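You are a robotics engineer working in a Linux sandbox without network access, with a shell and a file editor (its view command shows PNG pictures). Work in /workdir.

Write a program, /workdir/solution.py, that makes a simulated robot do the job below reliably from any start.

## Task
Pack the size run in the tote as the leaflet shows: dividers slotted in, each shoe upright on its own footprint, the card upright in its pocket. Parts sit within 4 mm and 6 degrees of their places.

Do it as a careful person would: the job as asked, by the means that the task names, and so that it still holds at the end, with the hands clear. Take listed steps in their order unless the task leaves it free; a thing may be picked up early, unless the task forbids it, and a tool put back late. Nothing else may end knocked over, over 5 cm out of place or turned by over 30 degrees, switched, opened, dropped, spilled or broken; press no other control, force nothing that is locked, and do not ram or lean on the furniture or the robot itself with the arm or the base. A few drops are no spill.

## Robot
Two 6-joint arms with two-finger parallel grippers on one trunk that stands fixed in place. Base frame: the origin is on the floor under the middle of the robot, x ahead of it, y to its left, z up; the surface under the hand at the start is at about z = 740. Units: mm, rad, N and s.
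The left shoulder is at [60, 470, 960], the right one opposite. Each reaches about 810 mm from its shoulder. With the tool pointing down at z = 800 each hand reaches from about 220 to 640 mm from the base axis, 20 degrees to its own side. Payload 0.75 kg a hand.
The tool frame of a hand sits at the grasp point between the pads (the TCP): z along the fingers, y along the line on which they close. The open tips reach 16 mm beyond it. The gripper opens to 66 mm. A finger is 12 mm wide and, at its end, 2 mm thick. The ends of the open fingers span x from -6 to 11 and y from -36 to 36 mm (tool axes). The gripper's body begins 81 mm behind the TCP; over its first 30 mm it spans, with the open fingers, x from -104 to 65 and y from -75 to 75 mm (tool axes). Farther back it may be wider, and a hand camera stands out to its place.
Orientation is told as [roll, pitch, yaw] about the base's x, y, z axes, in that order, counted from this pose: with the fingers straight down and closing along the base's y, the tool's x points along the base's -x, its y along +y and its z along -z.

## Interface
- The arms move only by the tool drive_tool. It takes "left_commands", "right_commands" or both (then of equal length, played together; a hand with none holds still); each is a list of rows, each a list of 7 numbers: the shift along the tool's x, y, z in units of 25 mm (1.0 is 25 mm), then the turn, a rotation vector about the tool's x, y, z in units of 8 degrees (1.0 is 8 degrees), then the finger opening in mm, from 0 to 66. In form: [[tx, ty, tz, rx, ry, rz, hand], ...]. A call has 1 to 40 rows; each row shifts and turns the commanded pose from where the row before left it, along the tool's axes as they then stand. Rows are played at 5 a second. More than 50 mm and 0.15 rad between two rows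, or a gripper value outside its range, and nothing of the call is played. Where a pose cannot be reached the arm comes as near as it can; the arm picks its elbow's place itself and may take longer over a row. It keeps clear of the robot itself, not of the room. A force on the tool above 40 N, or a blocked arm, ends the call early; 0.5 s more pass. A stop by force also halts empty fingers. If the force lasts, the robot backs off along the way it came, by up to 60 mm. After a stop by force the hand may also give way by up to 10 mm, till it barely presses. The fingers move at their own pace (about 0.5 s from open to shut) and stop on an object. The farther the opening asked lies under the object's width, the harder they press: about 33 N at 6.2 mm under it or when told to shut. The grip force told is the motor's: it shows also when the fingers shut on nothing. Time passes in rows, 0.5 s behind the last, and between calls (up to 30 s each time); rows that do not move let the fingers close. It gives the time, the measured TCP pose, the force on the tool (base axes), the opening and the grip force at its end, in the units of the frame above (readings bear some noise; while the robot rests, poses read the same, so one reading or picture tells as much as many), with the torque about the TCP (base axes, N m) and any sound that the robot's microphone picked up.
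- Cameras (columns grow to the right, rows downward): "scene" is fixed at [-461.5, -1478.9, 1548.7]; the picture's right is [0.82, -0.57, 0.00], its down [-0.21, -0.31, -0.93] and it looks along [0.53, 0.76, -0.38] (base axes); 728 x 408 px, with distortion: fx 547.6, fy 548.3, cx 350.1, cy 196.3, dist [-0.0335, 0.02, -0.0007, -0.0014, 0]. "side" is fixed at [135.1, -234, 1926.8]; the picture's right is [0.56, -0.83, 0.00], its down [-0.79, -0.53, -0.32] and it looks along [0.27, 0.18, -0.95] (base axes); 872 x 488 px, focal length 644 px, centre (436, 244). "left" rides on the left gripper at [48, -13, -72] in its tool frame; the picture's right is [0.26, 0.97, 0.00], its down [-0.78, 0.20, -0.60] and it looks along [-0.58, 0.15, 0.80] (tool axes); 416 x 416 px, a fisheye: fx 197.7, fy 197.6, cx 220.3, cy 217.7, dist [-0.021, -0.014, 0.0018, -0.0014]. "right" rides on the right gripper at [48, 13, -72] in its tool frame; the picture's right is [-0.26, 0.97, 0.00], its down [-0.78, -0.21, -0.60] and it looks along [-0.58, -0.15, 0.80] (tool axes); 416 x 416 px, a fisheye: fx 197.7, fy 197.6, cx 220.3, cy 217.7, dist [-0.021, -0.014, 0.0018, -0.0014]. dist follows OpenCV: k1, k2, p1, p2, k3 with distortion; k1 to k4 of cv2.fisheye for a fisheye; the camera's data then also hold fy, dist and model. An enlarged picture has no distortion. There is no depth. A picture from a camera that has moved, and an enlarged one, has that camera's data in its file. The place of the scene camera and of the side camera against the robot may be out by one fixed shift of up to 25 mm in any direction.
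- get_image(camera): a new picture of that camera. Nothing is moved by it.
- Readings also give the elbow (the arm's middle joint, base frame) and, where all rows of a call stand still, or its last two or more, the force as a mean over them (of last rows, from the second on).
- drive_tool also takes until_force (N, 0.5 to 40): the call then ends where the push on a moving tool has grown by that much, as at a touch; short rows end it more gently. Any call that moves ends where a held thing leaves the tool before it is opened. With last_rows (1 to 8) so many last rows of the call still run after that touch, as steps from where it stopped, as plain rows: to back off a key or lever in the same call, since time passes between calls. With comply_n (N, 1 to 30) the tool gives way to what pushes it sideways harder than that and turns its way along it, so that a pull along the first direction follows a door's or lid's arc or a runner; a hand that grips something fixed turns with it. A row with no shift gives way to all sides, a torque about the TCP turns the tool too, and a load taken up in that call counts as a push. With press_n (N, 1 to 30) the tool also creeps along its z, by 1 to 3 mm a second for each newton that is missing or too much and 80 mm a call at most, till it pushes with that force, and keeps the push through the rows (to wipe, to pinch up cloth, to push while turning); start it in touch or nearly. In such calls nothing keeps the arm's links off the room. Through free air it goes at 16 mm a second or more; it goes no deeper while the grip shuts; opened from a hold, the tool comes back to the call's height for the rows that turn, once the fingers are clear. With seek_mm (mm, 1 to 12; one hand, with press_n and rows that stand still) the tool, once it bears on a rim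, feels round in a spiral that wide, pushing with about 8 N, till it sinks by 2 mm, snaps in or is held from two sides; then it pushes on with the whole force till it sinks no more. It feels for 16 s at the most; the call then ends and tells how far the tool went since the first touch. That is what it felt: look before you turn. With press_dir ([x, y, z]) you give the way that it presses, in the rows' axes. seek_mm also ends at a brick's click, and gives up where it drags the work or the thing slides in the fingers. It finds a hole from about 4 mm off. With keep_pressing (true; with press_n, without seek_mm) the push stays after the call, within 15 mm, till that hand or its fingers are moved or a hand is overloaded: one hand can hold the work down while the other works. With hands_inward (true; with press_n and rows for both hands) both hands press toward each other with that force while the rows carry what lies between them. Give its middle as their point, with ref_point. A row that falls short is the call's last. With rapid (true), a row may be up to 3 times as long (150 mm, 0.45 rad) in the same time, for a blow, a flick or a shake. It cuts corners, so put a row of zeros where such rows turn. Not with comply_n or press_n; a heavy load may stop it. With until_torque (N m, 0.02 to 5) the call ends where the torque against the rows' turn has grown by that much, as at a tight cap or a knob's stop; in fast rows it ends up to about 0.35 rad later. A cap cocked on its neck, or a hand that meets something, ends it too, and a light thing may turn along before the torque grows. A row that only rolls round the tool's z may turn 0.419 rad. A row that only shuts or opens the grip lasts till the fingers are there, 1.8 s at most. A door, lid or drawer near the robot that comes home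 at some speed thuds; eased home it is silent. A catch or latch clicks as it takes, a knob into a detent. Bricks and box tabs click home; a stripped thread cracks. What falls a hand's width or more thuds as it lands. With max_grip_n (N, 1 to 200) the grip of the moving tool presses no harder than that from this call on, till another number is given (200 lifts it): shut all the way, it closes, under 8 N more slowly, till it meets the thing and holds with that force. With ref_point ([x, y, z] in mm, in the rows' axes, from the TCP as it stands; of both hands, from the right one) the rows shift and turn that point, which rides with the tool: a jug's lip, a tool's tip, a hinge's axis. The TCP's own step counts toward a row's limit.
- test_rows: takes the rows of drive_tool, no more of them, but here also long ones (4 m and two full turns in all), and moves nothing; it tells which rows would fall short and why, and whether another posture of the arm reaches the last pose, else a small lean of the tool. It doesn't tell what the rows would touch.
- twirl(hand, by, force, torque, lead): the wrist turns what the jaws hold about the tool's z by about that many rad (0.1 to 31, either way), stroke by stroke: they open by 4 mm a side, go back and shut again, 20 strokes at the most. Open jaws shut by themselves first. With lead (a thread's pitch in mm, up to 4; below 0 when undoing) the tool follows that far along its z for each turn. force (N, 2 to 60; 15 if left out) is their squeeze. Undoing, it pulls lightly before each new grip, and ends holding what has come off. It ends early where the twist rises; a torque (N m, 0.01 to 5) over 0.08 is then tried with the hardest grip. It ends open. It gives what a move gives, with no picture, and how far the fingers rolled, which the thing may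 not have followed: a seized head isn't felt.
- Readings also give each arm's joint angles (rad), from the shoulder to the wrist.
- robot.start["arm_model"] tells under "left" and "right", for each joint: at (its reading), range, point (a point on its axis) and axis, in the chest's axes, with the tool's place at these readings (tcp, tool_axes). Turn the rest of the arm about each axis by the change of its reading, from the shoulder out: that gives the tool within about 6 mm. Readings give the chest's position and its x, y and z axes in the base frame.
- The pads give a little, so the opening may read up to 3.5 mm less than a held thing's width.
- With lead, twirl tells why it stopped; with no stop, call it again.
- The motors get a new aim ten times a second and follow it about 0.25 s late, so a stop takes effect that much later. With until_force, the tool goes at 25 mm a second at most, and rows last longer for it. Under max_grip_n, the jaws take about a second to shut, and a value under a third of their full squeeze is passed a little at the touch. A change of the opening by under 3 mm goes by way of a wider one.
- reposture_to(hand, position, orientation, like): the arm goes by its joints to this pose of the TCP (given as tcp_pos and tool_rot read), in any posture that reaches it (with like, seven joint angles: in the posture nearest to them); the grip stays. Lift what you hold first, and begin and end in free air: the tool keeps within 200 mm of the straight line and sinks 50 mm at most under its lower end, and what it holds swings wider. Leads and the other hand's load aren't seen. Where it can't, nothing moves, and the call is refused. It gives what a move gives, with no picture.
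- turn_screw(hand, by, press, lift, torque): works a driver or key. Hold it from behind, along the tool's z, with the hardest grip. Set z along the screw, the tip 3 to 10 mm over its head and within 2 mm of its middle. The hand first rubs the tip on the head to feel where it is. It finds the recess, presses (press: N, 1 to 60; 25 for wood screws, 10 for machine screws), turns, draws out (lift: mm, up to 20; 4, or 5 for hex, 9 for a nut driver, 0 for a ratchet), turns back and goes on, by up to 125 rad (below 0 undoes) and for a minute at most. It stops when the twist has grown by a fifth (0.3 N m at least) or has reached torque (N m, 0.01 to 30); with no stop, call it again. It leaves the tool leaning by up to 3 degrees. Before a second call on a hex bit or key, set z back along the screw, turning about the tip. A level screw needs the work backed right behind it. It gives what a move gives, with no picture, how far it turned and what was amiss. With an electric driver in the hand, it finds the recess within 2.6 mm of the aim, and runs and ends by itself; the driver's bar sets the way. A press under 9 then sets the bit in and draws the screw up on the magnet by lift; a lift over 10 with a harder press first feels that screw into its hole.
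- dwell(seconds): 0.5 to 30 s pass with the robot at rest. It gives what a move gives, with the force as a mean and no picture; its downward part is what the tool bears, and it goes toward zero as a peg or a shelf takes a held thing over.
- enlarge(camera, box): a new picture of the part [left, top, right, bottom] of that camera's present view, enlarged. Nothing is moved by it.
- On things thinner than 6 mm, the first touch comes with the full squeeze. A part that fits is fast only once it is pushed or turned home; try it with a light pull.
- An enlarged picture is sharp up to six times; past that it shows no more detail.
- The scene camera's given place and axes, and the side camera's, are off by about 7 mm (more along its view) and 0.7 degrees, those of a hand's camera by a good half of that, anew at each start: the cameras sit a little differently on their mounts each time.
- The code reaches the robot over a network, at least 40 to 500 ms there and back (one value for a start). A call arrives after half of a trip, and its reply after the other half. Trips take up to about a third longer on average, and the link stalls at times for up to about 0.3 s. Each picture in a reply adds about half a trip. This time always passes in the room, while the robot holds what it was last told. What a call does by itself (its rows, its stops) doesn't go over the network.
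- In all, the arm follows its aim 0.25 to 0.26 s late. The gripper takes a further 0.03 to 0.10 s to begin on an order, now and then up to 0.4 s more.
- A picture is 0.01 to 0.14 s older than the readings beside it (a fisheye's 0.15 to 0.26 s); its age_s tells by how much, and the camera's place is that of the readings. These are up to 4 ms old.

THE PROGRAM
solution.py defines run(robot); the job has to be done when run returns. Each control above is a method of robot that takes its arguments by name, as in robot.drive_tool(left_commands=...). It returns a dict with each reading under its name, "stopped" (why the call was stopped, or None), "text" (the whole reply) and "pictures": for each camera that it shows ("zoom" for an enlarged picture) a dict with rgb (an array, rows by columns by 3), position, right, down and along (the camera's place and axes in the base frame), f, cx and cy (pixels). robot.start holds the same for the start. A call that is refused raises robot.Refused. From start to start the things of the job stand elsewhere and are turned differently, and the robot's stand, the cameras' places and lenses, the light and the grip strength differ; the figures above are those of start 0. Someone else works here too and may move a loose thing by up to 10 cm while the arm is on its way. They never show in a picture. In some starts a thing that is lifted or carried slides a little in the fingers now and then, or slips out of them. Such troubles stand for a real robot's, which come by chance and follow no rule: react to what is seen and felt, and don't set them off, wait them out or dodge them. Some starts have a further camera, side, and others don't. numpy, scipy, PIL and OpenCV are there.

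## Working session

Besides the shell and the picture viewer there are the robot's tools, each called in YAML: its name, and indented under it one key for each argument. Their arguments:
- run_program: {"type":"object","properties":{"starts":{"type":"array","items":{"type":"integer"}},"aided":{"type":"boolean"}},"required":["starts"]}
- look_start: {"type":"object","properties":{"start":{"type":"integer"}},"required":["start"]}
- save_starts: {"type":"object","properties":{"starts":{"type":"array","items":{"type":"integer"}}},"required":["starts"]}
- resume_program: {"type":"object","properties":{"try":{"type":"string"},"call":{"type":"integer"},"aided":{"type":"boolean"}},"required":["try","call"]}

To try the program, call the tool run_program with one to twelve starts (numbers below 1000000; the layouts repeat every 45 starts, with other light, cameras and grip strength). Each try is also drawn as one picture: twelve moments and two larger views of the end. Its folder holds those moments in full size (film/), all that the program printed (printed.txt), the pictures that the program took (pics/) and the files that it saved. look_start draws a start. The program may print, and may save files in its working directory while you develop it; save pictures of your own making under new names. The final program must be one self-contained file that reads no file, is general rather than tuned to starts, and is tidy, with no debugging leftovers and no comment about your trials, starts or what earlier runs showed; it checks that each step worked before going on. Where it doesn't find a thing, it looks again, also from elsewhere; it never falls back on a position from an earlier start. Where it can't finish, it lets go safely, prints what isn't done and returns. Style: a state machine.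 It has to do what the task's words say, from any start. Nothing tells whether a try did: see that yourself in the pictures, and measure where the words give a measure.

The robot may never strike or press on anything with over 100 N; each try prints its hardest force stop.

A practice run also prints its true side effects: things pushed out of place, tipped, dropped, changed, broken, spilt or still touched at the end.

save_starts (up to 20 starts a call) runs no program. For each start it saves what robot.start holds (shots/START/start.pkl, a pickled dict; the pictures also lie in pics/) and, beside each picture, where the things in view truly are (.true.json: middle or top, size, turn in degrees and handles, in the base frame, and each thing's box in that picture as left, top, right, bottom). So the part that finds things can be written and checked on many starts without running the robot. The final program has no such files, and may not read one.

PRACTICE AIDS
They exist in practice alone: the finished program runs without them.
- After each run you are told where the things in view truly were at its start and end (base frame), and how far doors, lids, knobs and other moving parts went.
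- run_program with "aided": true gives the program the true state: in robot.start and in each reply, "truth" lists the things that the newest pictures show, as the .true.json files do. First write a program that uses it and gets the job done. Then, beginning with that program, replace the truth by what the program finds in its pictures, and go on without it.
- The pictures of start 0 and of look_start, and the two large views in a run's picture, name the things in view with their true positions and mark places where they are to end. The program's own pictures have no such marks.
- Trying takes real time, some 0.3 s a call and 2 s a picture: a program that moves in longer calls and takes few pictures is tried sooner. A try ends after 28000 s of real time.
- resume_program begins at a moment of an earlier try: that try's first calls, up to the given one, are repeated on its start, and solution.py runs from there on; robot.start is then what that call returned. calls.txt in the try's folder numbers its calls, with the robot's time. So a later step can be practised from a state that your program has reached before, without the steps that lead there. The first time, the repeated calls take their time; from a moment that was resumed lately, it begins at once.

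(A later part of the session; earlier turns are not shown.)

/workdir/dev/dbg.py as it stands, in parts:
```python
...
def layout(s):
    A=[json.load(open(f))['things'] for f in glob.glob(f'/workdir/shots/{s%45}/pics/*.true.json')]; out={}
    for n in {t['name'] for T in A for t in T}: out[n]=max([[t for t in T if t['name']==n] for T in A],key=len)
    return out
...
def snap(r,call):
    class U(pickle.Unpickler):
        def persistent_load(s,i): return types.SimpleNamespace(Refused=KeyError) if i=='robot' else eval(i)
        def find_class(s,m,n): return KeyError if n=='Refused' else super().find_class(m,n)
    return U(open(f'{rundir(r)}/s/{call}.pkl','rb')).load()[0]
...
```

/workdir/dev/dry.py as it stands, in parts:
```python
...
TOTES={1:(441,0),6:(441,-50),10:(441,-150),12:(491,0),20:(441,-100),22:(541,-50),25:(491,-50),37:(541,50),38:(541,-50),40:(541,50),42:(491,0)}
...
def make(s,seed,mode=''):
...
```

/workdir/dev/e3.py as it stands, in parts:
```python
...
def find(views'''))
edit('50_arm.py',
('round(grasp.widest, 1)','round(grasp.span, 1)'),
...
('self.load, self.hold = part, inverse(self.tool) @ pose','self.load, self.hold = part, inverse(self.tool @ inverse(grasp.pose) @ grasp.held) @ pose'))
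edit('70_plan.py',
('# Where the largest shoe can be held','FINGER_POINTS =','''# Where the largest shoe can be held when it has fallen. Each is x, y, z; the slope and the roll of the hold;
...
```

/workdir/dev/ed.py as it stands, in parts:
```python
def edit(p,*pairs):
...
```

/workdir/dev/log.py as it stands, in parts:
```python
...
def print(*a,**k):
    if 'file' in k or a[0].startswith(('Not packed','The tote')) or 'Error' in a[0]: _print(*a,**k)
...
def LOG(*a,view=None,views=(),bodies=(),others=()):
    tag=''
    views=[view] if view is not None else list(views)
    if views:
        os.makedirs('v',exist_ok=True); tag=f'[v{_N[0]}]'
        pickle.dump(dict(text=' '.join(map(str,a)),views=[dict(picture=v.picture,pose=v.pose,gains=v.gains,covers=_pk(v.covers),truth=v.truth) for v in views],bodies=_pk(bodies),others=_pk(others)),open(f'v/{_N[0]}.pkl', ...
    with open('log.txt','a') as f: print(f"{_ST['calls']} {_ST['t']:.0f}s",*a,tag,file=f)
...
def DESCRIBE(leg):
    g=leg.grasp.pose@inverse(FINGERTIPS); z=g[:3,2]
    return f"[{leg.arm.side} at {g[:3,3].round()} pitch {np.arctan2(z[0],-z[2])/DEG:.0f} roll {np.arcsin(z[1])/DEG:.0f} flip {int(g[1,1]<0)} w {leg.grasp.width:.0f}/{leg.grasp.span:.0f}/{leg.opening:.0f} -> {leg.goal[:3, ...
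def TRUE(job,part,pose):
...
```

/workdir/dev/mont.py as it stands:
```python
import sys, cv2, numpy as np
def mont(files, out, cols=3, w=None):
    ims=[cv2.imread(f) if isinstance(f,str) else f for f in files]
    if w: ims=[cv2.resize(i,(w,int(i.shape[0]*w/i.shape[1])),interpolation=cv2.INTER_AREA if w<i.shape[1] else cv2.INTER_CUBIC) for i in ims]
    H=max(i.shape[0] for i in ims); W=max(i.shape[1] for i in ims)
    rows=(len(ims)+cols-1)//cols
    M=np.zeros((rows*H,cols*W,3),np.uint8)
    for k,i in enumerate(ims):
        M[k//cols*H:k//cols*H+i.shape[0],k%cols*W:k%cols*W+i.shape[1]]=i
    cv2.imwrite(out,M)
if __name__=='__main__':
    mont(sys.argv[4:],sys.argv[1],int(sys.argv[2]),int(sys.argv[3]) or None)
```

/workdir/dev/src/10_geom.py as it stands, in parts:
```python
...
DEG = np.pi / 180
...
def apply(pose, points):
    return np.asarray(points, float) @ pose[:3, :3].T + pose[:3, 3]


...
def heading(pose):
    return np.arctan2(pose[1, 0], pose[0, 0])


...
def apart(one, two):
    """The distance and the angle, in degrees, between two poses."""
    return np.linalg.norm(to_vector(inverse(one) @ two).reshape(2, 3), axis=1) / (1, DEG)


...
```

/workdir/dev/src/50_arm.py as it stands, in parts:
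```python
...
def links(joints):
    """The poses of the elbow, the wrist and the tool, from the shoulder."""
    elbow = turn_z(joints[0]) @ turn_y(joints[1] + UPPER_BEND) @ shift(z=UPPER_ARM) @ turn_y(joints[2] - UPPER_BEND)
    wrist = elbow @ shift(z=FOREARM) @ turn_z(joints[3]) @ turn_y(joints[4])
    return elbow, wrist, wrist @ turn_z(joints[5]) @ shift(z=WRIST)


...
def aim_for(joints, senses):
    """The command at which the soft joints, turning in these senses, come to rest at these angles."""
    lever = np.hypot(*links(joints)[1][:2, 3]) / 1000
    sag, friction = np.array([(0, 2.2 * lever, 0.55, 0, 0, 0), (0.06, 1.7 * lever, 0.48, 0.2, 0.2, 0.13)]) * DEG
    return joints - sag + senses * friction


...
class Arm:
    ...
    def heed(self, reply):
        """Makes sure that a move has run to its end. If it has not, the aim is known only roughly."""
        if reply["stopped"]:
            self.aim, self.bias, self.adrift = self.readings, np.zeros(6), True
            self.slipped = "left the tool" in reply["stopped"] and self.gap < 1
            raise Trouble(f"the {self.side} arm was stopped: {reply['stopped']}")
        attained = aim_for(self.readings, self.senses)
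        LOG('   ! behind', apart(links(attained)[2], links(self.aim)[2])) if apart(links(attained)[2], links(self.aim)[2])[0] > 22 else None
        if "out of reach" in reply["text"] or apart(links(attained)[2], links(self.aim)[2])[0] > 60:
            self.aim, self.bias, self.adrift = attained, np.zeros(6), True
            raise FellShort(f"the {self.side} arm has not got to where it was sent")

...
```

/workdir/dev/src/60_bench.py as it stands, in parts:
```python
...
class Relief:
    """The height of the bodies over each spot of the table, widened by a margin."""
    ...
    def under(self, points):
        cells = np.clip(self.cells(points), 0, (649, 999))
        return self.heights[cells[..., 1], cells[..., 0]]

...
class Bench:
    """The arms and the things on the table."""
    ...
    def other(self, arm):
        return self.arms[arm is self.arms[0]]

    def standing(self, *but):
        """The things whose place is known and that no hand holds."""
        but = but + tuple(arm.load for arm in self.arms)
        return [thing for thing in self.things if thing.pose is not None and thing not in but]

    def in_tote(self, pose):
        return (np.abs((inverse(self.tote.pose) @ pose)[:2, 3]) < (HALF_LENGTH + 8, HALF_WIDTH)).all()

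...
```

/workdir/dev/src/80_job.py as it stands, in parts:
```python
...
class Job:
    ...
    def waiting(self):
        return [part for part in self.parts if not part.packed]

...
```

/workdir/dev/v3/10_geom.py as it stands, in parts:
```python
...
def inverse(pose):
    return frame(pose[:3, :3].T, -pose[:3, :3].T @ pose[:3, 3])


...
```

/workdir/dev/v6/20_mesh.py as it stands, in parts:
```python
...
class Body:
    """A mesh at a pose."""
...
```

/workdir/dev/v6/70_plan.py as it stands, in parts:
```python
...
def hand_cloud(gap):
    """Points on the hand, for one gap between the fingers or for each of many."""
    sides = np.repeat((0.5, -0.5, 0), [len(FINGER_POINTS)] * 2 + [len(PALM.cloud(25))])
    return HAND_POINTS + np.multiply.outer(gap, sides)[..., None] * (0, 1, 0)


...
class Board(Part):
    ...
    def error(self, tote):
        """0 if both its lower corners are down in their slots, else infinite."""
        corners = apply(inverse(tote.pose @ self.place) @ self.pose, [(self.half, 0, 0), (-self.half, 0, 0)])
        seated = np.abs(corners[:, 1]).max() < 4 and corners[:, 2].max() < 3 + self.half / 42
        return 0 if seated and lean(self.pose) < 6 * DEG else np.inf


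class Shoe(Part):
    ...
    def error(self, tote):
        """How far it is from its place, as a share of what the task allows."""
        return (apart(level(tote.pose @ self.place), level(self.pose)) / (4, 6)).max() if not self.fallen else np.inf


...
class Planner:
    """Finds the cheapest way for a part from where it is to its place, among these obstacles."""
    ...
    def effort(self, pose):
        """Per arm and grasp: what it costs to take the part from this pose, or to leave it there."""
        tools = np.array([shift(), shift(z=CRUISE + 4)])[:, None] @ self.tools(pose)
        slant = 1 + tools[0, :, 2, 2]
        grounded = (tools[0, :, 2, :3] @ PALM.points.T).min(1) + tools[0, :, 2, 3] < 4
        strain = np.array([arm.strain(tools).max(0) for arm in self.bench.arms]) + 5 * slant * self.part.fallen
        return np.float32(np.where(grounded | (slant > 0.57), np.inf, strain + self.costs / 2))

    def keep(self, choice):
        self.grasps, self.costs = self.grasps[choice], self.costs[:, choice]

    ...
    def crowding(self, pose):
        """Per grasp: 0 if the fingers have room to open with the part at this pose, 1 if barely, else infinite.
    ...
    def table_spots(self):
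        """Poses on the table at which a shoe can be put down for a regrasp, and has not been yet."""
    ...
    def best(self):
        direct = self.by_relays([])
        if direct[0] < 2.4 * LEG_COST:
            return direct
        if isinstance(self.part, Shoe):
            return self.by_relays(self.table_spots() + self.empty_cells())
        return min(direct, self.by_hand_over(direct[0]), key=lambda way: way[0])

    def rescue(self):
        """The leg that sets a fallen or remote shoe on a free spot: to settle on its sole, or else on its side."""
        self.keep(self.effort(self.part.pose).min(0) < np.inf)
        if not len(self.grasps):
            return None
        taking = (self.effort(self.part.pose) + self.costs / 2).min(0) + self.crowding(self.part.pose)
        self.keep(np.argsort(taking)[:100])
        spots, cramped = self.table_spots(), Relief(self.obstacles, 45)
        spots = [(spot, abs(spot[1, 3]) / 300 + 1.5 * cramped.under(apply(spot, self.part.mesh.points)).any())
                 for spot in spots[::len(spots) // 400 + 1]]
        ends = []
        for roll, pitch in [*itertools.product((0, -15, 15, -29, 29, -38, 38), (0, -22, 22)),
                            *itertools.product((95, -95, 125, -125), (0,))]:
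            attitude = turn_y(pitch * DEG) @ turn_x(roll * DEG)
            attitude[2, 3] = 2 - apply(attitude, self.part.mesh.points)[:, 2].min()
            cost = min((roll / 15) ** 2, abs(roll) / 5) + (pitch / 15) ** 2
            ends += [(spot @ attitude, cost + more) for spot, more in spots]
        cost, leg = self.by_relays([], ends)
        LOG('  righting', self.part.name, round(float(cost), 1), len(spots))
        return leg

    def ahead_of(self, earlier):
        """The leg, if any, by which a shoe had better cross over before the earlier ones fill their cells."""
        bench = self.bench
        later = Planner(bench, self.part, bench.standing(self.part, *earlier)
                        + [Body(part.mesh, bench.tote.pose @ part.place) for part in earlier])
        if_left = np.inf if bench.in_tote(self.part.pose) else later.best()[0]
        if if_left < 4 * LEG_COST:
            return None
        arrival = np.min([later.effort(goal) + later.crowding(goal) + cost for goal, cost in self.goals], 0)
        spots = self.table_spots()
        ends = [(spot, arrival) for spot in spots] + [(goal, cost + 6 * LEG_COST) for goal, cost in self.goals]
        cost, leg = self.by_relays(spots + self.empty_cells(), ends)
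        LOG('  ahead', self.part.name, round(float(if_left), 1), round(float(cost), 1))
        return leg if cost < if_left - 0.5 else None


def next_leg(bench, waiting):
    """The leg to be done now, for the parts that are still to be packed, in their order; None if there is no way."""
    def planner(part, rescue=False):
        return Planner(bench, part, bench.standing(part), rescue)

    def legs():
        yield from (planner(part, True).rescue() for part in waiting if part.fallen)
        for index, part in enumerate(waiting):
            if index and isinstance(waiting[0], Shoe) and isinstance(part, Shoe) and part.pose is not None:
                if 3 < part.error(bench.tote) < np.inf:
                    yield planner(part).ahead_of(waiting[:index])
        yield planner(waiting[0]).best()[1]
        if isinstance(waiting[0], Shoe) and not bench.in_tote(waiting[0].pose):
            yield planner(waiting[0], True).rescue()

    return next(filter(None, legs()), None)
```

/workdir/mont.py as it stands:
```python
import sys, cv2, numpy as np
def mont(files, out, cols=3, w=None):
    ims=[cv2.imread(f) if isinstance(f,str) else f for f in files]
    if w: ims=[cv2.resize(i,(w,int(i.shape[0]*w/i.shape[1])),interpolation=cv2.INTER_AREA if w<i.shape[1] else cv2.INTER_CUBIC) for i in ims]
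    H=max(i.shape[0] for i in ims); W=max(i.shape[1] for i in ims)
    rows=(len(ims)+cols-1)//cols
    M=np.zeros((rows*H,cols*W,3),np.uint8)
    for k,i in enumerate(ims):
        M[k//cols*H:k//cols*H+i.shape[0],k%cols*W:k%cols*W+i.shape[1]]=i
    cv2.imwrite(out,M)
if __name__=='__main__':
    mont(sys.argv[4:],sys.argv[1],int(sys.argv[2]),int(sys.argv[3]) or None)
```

```bash
cd /workdir/dev; python3 - <<'E'
from ed import edit
edit('70_plan.py',
('''        spots, cramped = self.table_spots(), Relief(self.obstacles, 45)
''','''        ends = []
''','''        spots, cramped, home = self.table_spots(), Relief(self.obstacles, 45), self.part.place[1, 3]
        spots = [(spot, abs(spot[1, 3]) / 300 + max(-np.sign(spot[1, 3]) * home / 30, 0)
                  + 1.5 * cramped.under(apply(spot, self.part.mesh.points)).any())
                 for spot in spots[::len(spots) // 400 + 1]]
'''),
('    def ahead_of(self, earlier):','''        if if_left < 4''','''    def stuck(self):
        """Whether the part stands on the table where no ordinary grasp can take it."""
        pose = self.part.pose
        return not self.bench.in_tote(pose) and (self.effort(pose) + self.crowding(pose)).min() == np.inf

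    def ahead_of(self, later):
        """The leg, if any, by which a shoe had better cross over now than when the later planner's time has come."""
        if_left = np.inf if self.bench.in_tote(self.part.pose) else later.best()[0]
'''),
('''    def legs():
''','''    return next(filter''','''    def in_turn(part):
        """A planner for the time when the parts before this one are packed."""
        earlier = waiting[:waiting.index(part)]
        return Planner(bench, part, bench.standing(part, *earlier)
                       + [Body(other.mesh, bench.tote.pose @ other.place) for other in earlier])

    def legs(first, *rest):
        shoes = [part for part in rest if isinstance(first, Shoe) and isinstance(part, Shoe)
                 and part.pose is not None and 3 < part.error(bench.tote) < np.inf]
        yield from (planner(part, True).rescue() for part in waiting if part.fallen)
        yield from (planner(shoe).ahead_of(in_turn(shoe)) for shoe in shoes)
        yield from (planner(shoe, True).rescue() for shoe in shoes if in_turn(shoe).stuck())
        yield planner(first).best()[1]
        if isinstance(first, Shoe) and not bench.in_tote(first.pose):
            neighbours = [shoe for shoe in shoes if apart(shoe.pose, first.pose)[0] < 130]
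            yield from (planner(shoe, True).rescue() for shoe in [first] + neighbours)

'''),
('legs()), None)','legs(*waiting)), None)'))
E
tail -48 src/70_plan.py; sed -i 's/^Arm.take_command=.*/Arm.take_command=lambda s:setattr(s,"adrift",False)/' dry.py; ./build.sh; export OMP_NUM_THREADS=1; timeout 500 python3 dry.py dsv 0 1 42 | cut -c1-150
```

```text
            ends += [(spot @ attitude, cost + more) for spot, more in spots]
        cost, leg = self.by_relays([], ends)
        LOG('  righting', self.part.name, round(float(cost), 1), len(spots))
        return leg

    def stuck(self):
        """Whether the part stands on the table where no ordinary grasp can take it."""
        pose = self.part.pose
        return not self.bench.in_tote(pose) and (self.effort(pose) + self.crowding(pose)).min() == np.inf

    def ahead_of(self, later):
        """The leg, if any, by which a shoe had better cross over now than when the later planner's time has come."""
        if_left = np.inf if self.bench.in_tote(self.part.pose) else later.best()[0]
        if if_left < 4 * LEG_COST:
            return None
        arrival = np.min([later.effort(goal) + later.crowding(goal) + cost for goal, cost in self.goals], 0)
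        spots = self.table_spots()
        ends = [(spot, arrival) for spot in spots] + [(goal, cost + 6 * LEG_COST) for goal, cost in self.goals]
        cost, leg = self.by_relays(spots + self.empty_cells(), ends)
        LOG('  ahead', self.part.name, round(float(if_left), 1), round(float(cost), 1))
        return leg if cost < if_left - 0.5 else None


def next_leg(bench, waiting):
    """The leg to be done now, for the parts that are still to be packed, in their order; None if there is no way."""
    def planner(part, rescue=False):
        return Planner(bench, part, bench.standing(part), rescue)

    def in_turn(part):
        """A planner for the time when the parts before this one are packed."""
        earlier = waiting[:waiting.index(part)]
        return Planner(bench, part, bench.standing(part, *earlier)
                       + [Body(other.mesh, bench.tote.pose @ other.place) for other in earlier])

    def legs(first, *rest):
        shoes = [part for part in rest if isinstance(first, Shoe) and isinstance(part, Shoe)
                 and part.pose is not None and 3 < part.error(bench.tote) < np.inf]
        yield from (planner(part, True).rescue() for part in waiting if part.fallen)
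        yield from (planner(shoe).ahead_of(in_turn(shoe)) for shoe in shoes)
        yield from (planner(shoe, True).rescue() for shoe in shoes if in_turn(shoe).stuck())
        yield planner(first).best()[1]
        if isinstance(first, Shoe) and not bench.in_tote(first.pose):
            neighbours = [shoe for shoe in shoes if apart(shoe.pose, first.pose)[0] < 130]
            yield from (planner(shoe, True).rescue() for shoe in [first] + neighbours)

    return next(filter(None, legs(*waiting)), None)


2216 solution.py
ahead right yellow shoe 13.6 9.3
plan 0 right yellow shoe [left at [-18.   0.  42.] pitch 5 roll 0 flip 0 w 43/43/64 -> [-86.  40.   4.] [0. 0. 0.] ]
ahead right pink shoe inf inf
ahead right yellow shoe inf 6.8
plan 0 right yellow shoe [right at [-18.   0.  42.] pitch 15 roll 0 flip 0 w 43/43/51 -> [  60. -395.    0.] [-30.   0.   0.] ]
ahead left green shoe inf 10.5
plan 0 left green shoe [right at [-19.   0.  46.] pitch 20 roll 0 flip 0 w 45/45/66 -> [-86.  40.   4.] [0. 0. 0.] ]
ahead right pink shoe inf inf
ahead left green shoe inf 6.8
plan 0 left green shoe [left at [-19.   0.  46.] pitch 5 roll 0 flip 0 w 45/45/53 -> [ 90. 575.   0.] [30.  0.  0.] ]
ahead right green shoe 18.6 16.4
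plan 0 right green shoe [right at [-19.   0.  46.] pitch -20 roll 0 flip 0 w 45/45/66 -> [-150. -235.    0.] [30.  0.  0.] ]
ahead right green shoe 16.8 12.0
plan 0 right green shoe [right at [-19.   0.  46.] pitch 5 roll 0 flip 0 w 45/45/66 -> [-86. -40.   4.] [0. 0. 0.] ]
ahead left yellow shoe inf inf
ahead right green shoe inf 9.5
plan 0 right green shoe [left at [-19.   0.  46.] pitch 20 roll 0 flip 0 w 45/45/53 -> [ 90. 435.   0.] [60.  0.  0.] ]
ahead right red shoe inf inf
righting right red shoe 12.2 83
plan 0 right red shoe [left at [-20.   0.  46.] pitch 15 roll -26 flip 0 w 48/55/66 -> [-90. 415.  -0.] [90.  0.  0.] ]
ahead right red shoe inf 13.2
plan 0 right red shoe [left at [-20.   0.  49.] pitch 5 roll 0 flip 0 w 48/48/66 -> [-86.  40.   4.] [0. 0. 0.] ]
ahead right pink shoe inf inf
ahead right red shoe inf 10.6
plan 0 right red shoe [right at [-20.   0.  53.] pitch 30 roll -4 flip 0 w 48/48/56 -> [ 150. -275.    0.] [90.  0.  0.] ]
plan 0 left pink shoe [right at [-17.   0.  39.] pitch 15 roll 0 flip 0 w 40/40/61 -> [-86.  40.   4.] [0. 0. 0.] ]
plan 0 left pink shoe [left at [-17.   0.  43.] pitch 5 roll 4 flip 0 w 40/40/48 -> [-87. 122.   4.] [0. 0. 0.] ]
plan 0 right pink shoe [right at [-17.   0.  39.] pitch 15 roll 0 flip 0 w 40/40/61 -> [-87.  40.   4.] [0. 0. 0.] ]
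plan 0 left yellow shoe [right at [-18.   0.  42.] pitch 0 roll 0 flip 0 w 43/43/64 -> [-87. -40.   4.] [0. 0. 0.] ]
plan 0 right yellow shoe [right at [-18.   0.  42.] pitch 0 roll -4 flip 0 w 43/43/64 -> [ -87. -122.    4.] [0. 0. 0.] ]
plan 0 left green shoe [left at [-19.   0.  50.] pitch 20 roll 4 flip 0 w 45/45/66 -> [ 86. 122.   4.] [0. 0. 0.] ]
plan 0 right green shoe [left at [-19.   0.  46.] pitch 30 roll 0 flip 0 w 45/45/66 -> [86. 40.  4.] [0. 0. 0.] ]
plan 0 left red shoe [right at [-20.   0.  53.] pitch 35 roll 0 flip 0 w 48/48/66 -> [ 86. -40.   4.] [0. 0. 0.] ]
plan 0 right red shoe [right at [-20.   0.  53.] pitch 25 roll -4 flip 0 w 48/48/66 -> [  86. -122.    4.] [0. 0. 0.] ]
plan 0 card [left at [ 0.  0. 50.] pitch 0 roll 0 flip 0 w 2/2/22 -> [-177.    0.   30.] [90.  0.  0.] ]
42 0 legs 20 84s  
```

```bash
cd /workdir/dev; cat > t42.py <<'E'
from dry import *
import dbg
sur=Bench.surroundings
def cost(job,sh,ped,resc=False):
    Bench.surroundings=(lambda s:sur(s)) if ped else (lambda s:sur(s)[:3])
    early=job.shoes[:job.shoes.index(sh)]
    p=Planner(job.bench,sh,job.bench.standing(sh,*early),resc)
    if resc:
        p.keep(p.effort(sh.pose).min(0)<np.inf)
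        if not len(p.grasps): return np.inf
    return (p.effort(sh.pose)+p.crowding(sh.pose)).min()
n=0
for s in range(45):
  for seed,mode in [(0,'d')]+[(k,'ds') for k in range(1,6)]:
    job=make(s,seed,mode)
    for sh in job.shoes:
        r=min(np.linalg.norm((sh.pose-a.shoulder)[:2,3]) for a in job.bench.arms)
        if r<300:
            a,b=cost(job,sh,0),cost(job,sh,1); n+=1
            if b>a+1 or b==np.inf: print(s,seed,sh.name,round(r),round(heading(sh.pose)/DEG),round(a,1),round(b,1),round(cost(job,sh,1,True),1) if b==np.inf else '',flush=True)
print(n)
E
export OMP_NUM_THREADS=1; timeout 550 python3 t42.py
```

```text
Traceback (most recent call last):
  File "/workdir/dev/t42.py", line 15, in <module>
    job=make(s,seed,mode)
  File "/workdir/dev/dry.py", line 46, in make
    o=np.r_[TOTES.get(s) or Y['grooved tote'][0]['centre'][:2],740]+(3.5,0,0)
                            ~^^^^^^^^^^^^^^^^
KeyError: 'grooved tote'
```

```bash
cd /workdir/dev; ls ../shots | tr '\n' ' '; python3 - <<'E'
from dry import *
for s in range(45):
    Y=layout(s)
    if 'grooved tote' not in Y and s not in TOTES: print(s,list(Y))
E
```

```text
0 1 10 11 12 13 14 15 16 17 18 19 2 20 21 22 23 24 25 26 27 28 29 3 30 31 32 33 34 35 36 37 38 39 4 40 41 42 43 5 6 7 8 9 44 []
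```

```bash
cd /workdir/dev; sed -i 's/range(45)/range(44)/' t42.py; export OMP_NUM_THREADS=1; timeout 550 python3 t42.py
```

```text
342
```

```bash
cd /workdir/dev; tail -22 dbg.py; python3 - <<'E'
from dbg import *
job=snap('037_start41',803)
job=job[0] if isinstance(job,tuple) else job
leg=next_leg(job.bench,job.waiting)
exec(open('log.py').read().split('def DESCRIBE')[1].split('def TRUE')[0].join(['def DESCRIBE','']))
print(DESCRIBE(leg))
P=apply(inverse(leg.arm.shoulder)@leg.part.pose@leg.grasp.pose,hand_cloud(66)); print(np.hypot(*P[:,:2].T).min())
E
```

```text
def grid(ims,cols,w=None,out='/workdir/tmp/a.png'):
    w=w or ims[0].shape[1]; ims=[cv2.resize(i,(w,w),interpolation=cv2.INTER_AREA) for i in ims]; ims+=[ims[0]*0]*(-len(ims)%cols)
    cv2.imwrite(out,np.vstack([np.hstack(ims[i:i+cols]) for i in range(0,len(ims),cols)]))
import json
def layout(s):
    A=[json.load(open(f))['things'] for f in glob.glob(f'/workdir/shots/{s%45}/pics/*.true.json')]; out={}
    for n in {t['name'] for T in A for t in T}: out[n]=max([[t for t in T if t['name']==n] for T in A],key=len)
    return out
import types
def snap(r,call):
    class U(pickle.Unpickler):
        def persistent_load(s,i): return types.SimpleNamespace(Refused=KeyError) if i=='robot' else eval(i)
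        def find_class(s,m,n): return KeyError if n=='Refused' else super().find_class(m,n)
    return U(open(f'{rundir(r)}/s/{call}.pkl','rb')).load()[0]
exec('def DESCRIBE'+open('/workdir/dev/log.py').read().split('def DESCRIBE')[1].split('def TRUE')[0])
def fresh(r,c):
    old=snap(r,c); rob=types.SimpleNamespace(start=pickle.load(open('/workdir/shots/0/start.pkl','rb')),Refused=KeyError); job=Job(rob)
    for a,b in zip(job.bench.things,old.bench.things):
        a.pose=b.pose; a.packed=getattr(b,'packed',0)
        if getattr(b,'stand',0) is None: a.stand=None
    for a,b in zip(job.bench.arms,old.bench.arms): a.errors,a.rough_shoulder,a.readings=b.errors,b.rough_shoulder,b.readings
    return job
[right at [-20.   0.  53.] pitch 25 roll 4 flip 0 w 48/48/66 -> [ 86. -40.   4.] [0. 0. 0.] ]
138.7539926134873
```

```bash
cd /workdir/dev; python3 - <<'E'
from ed import edit
edit('50_arm.py',('''        if reply["stopped"]:
            self.aim,''','''        if reply["stopped"]:
            LOG('   ! other', [apart(links(aim_for(a.readings, a.senses))[2], links(a.aim)[2]) for a in self.pair if a is not self])
            self.aim,'''))
E
./build.sh
```

```text
2217 solution.py
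```

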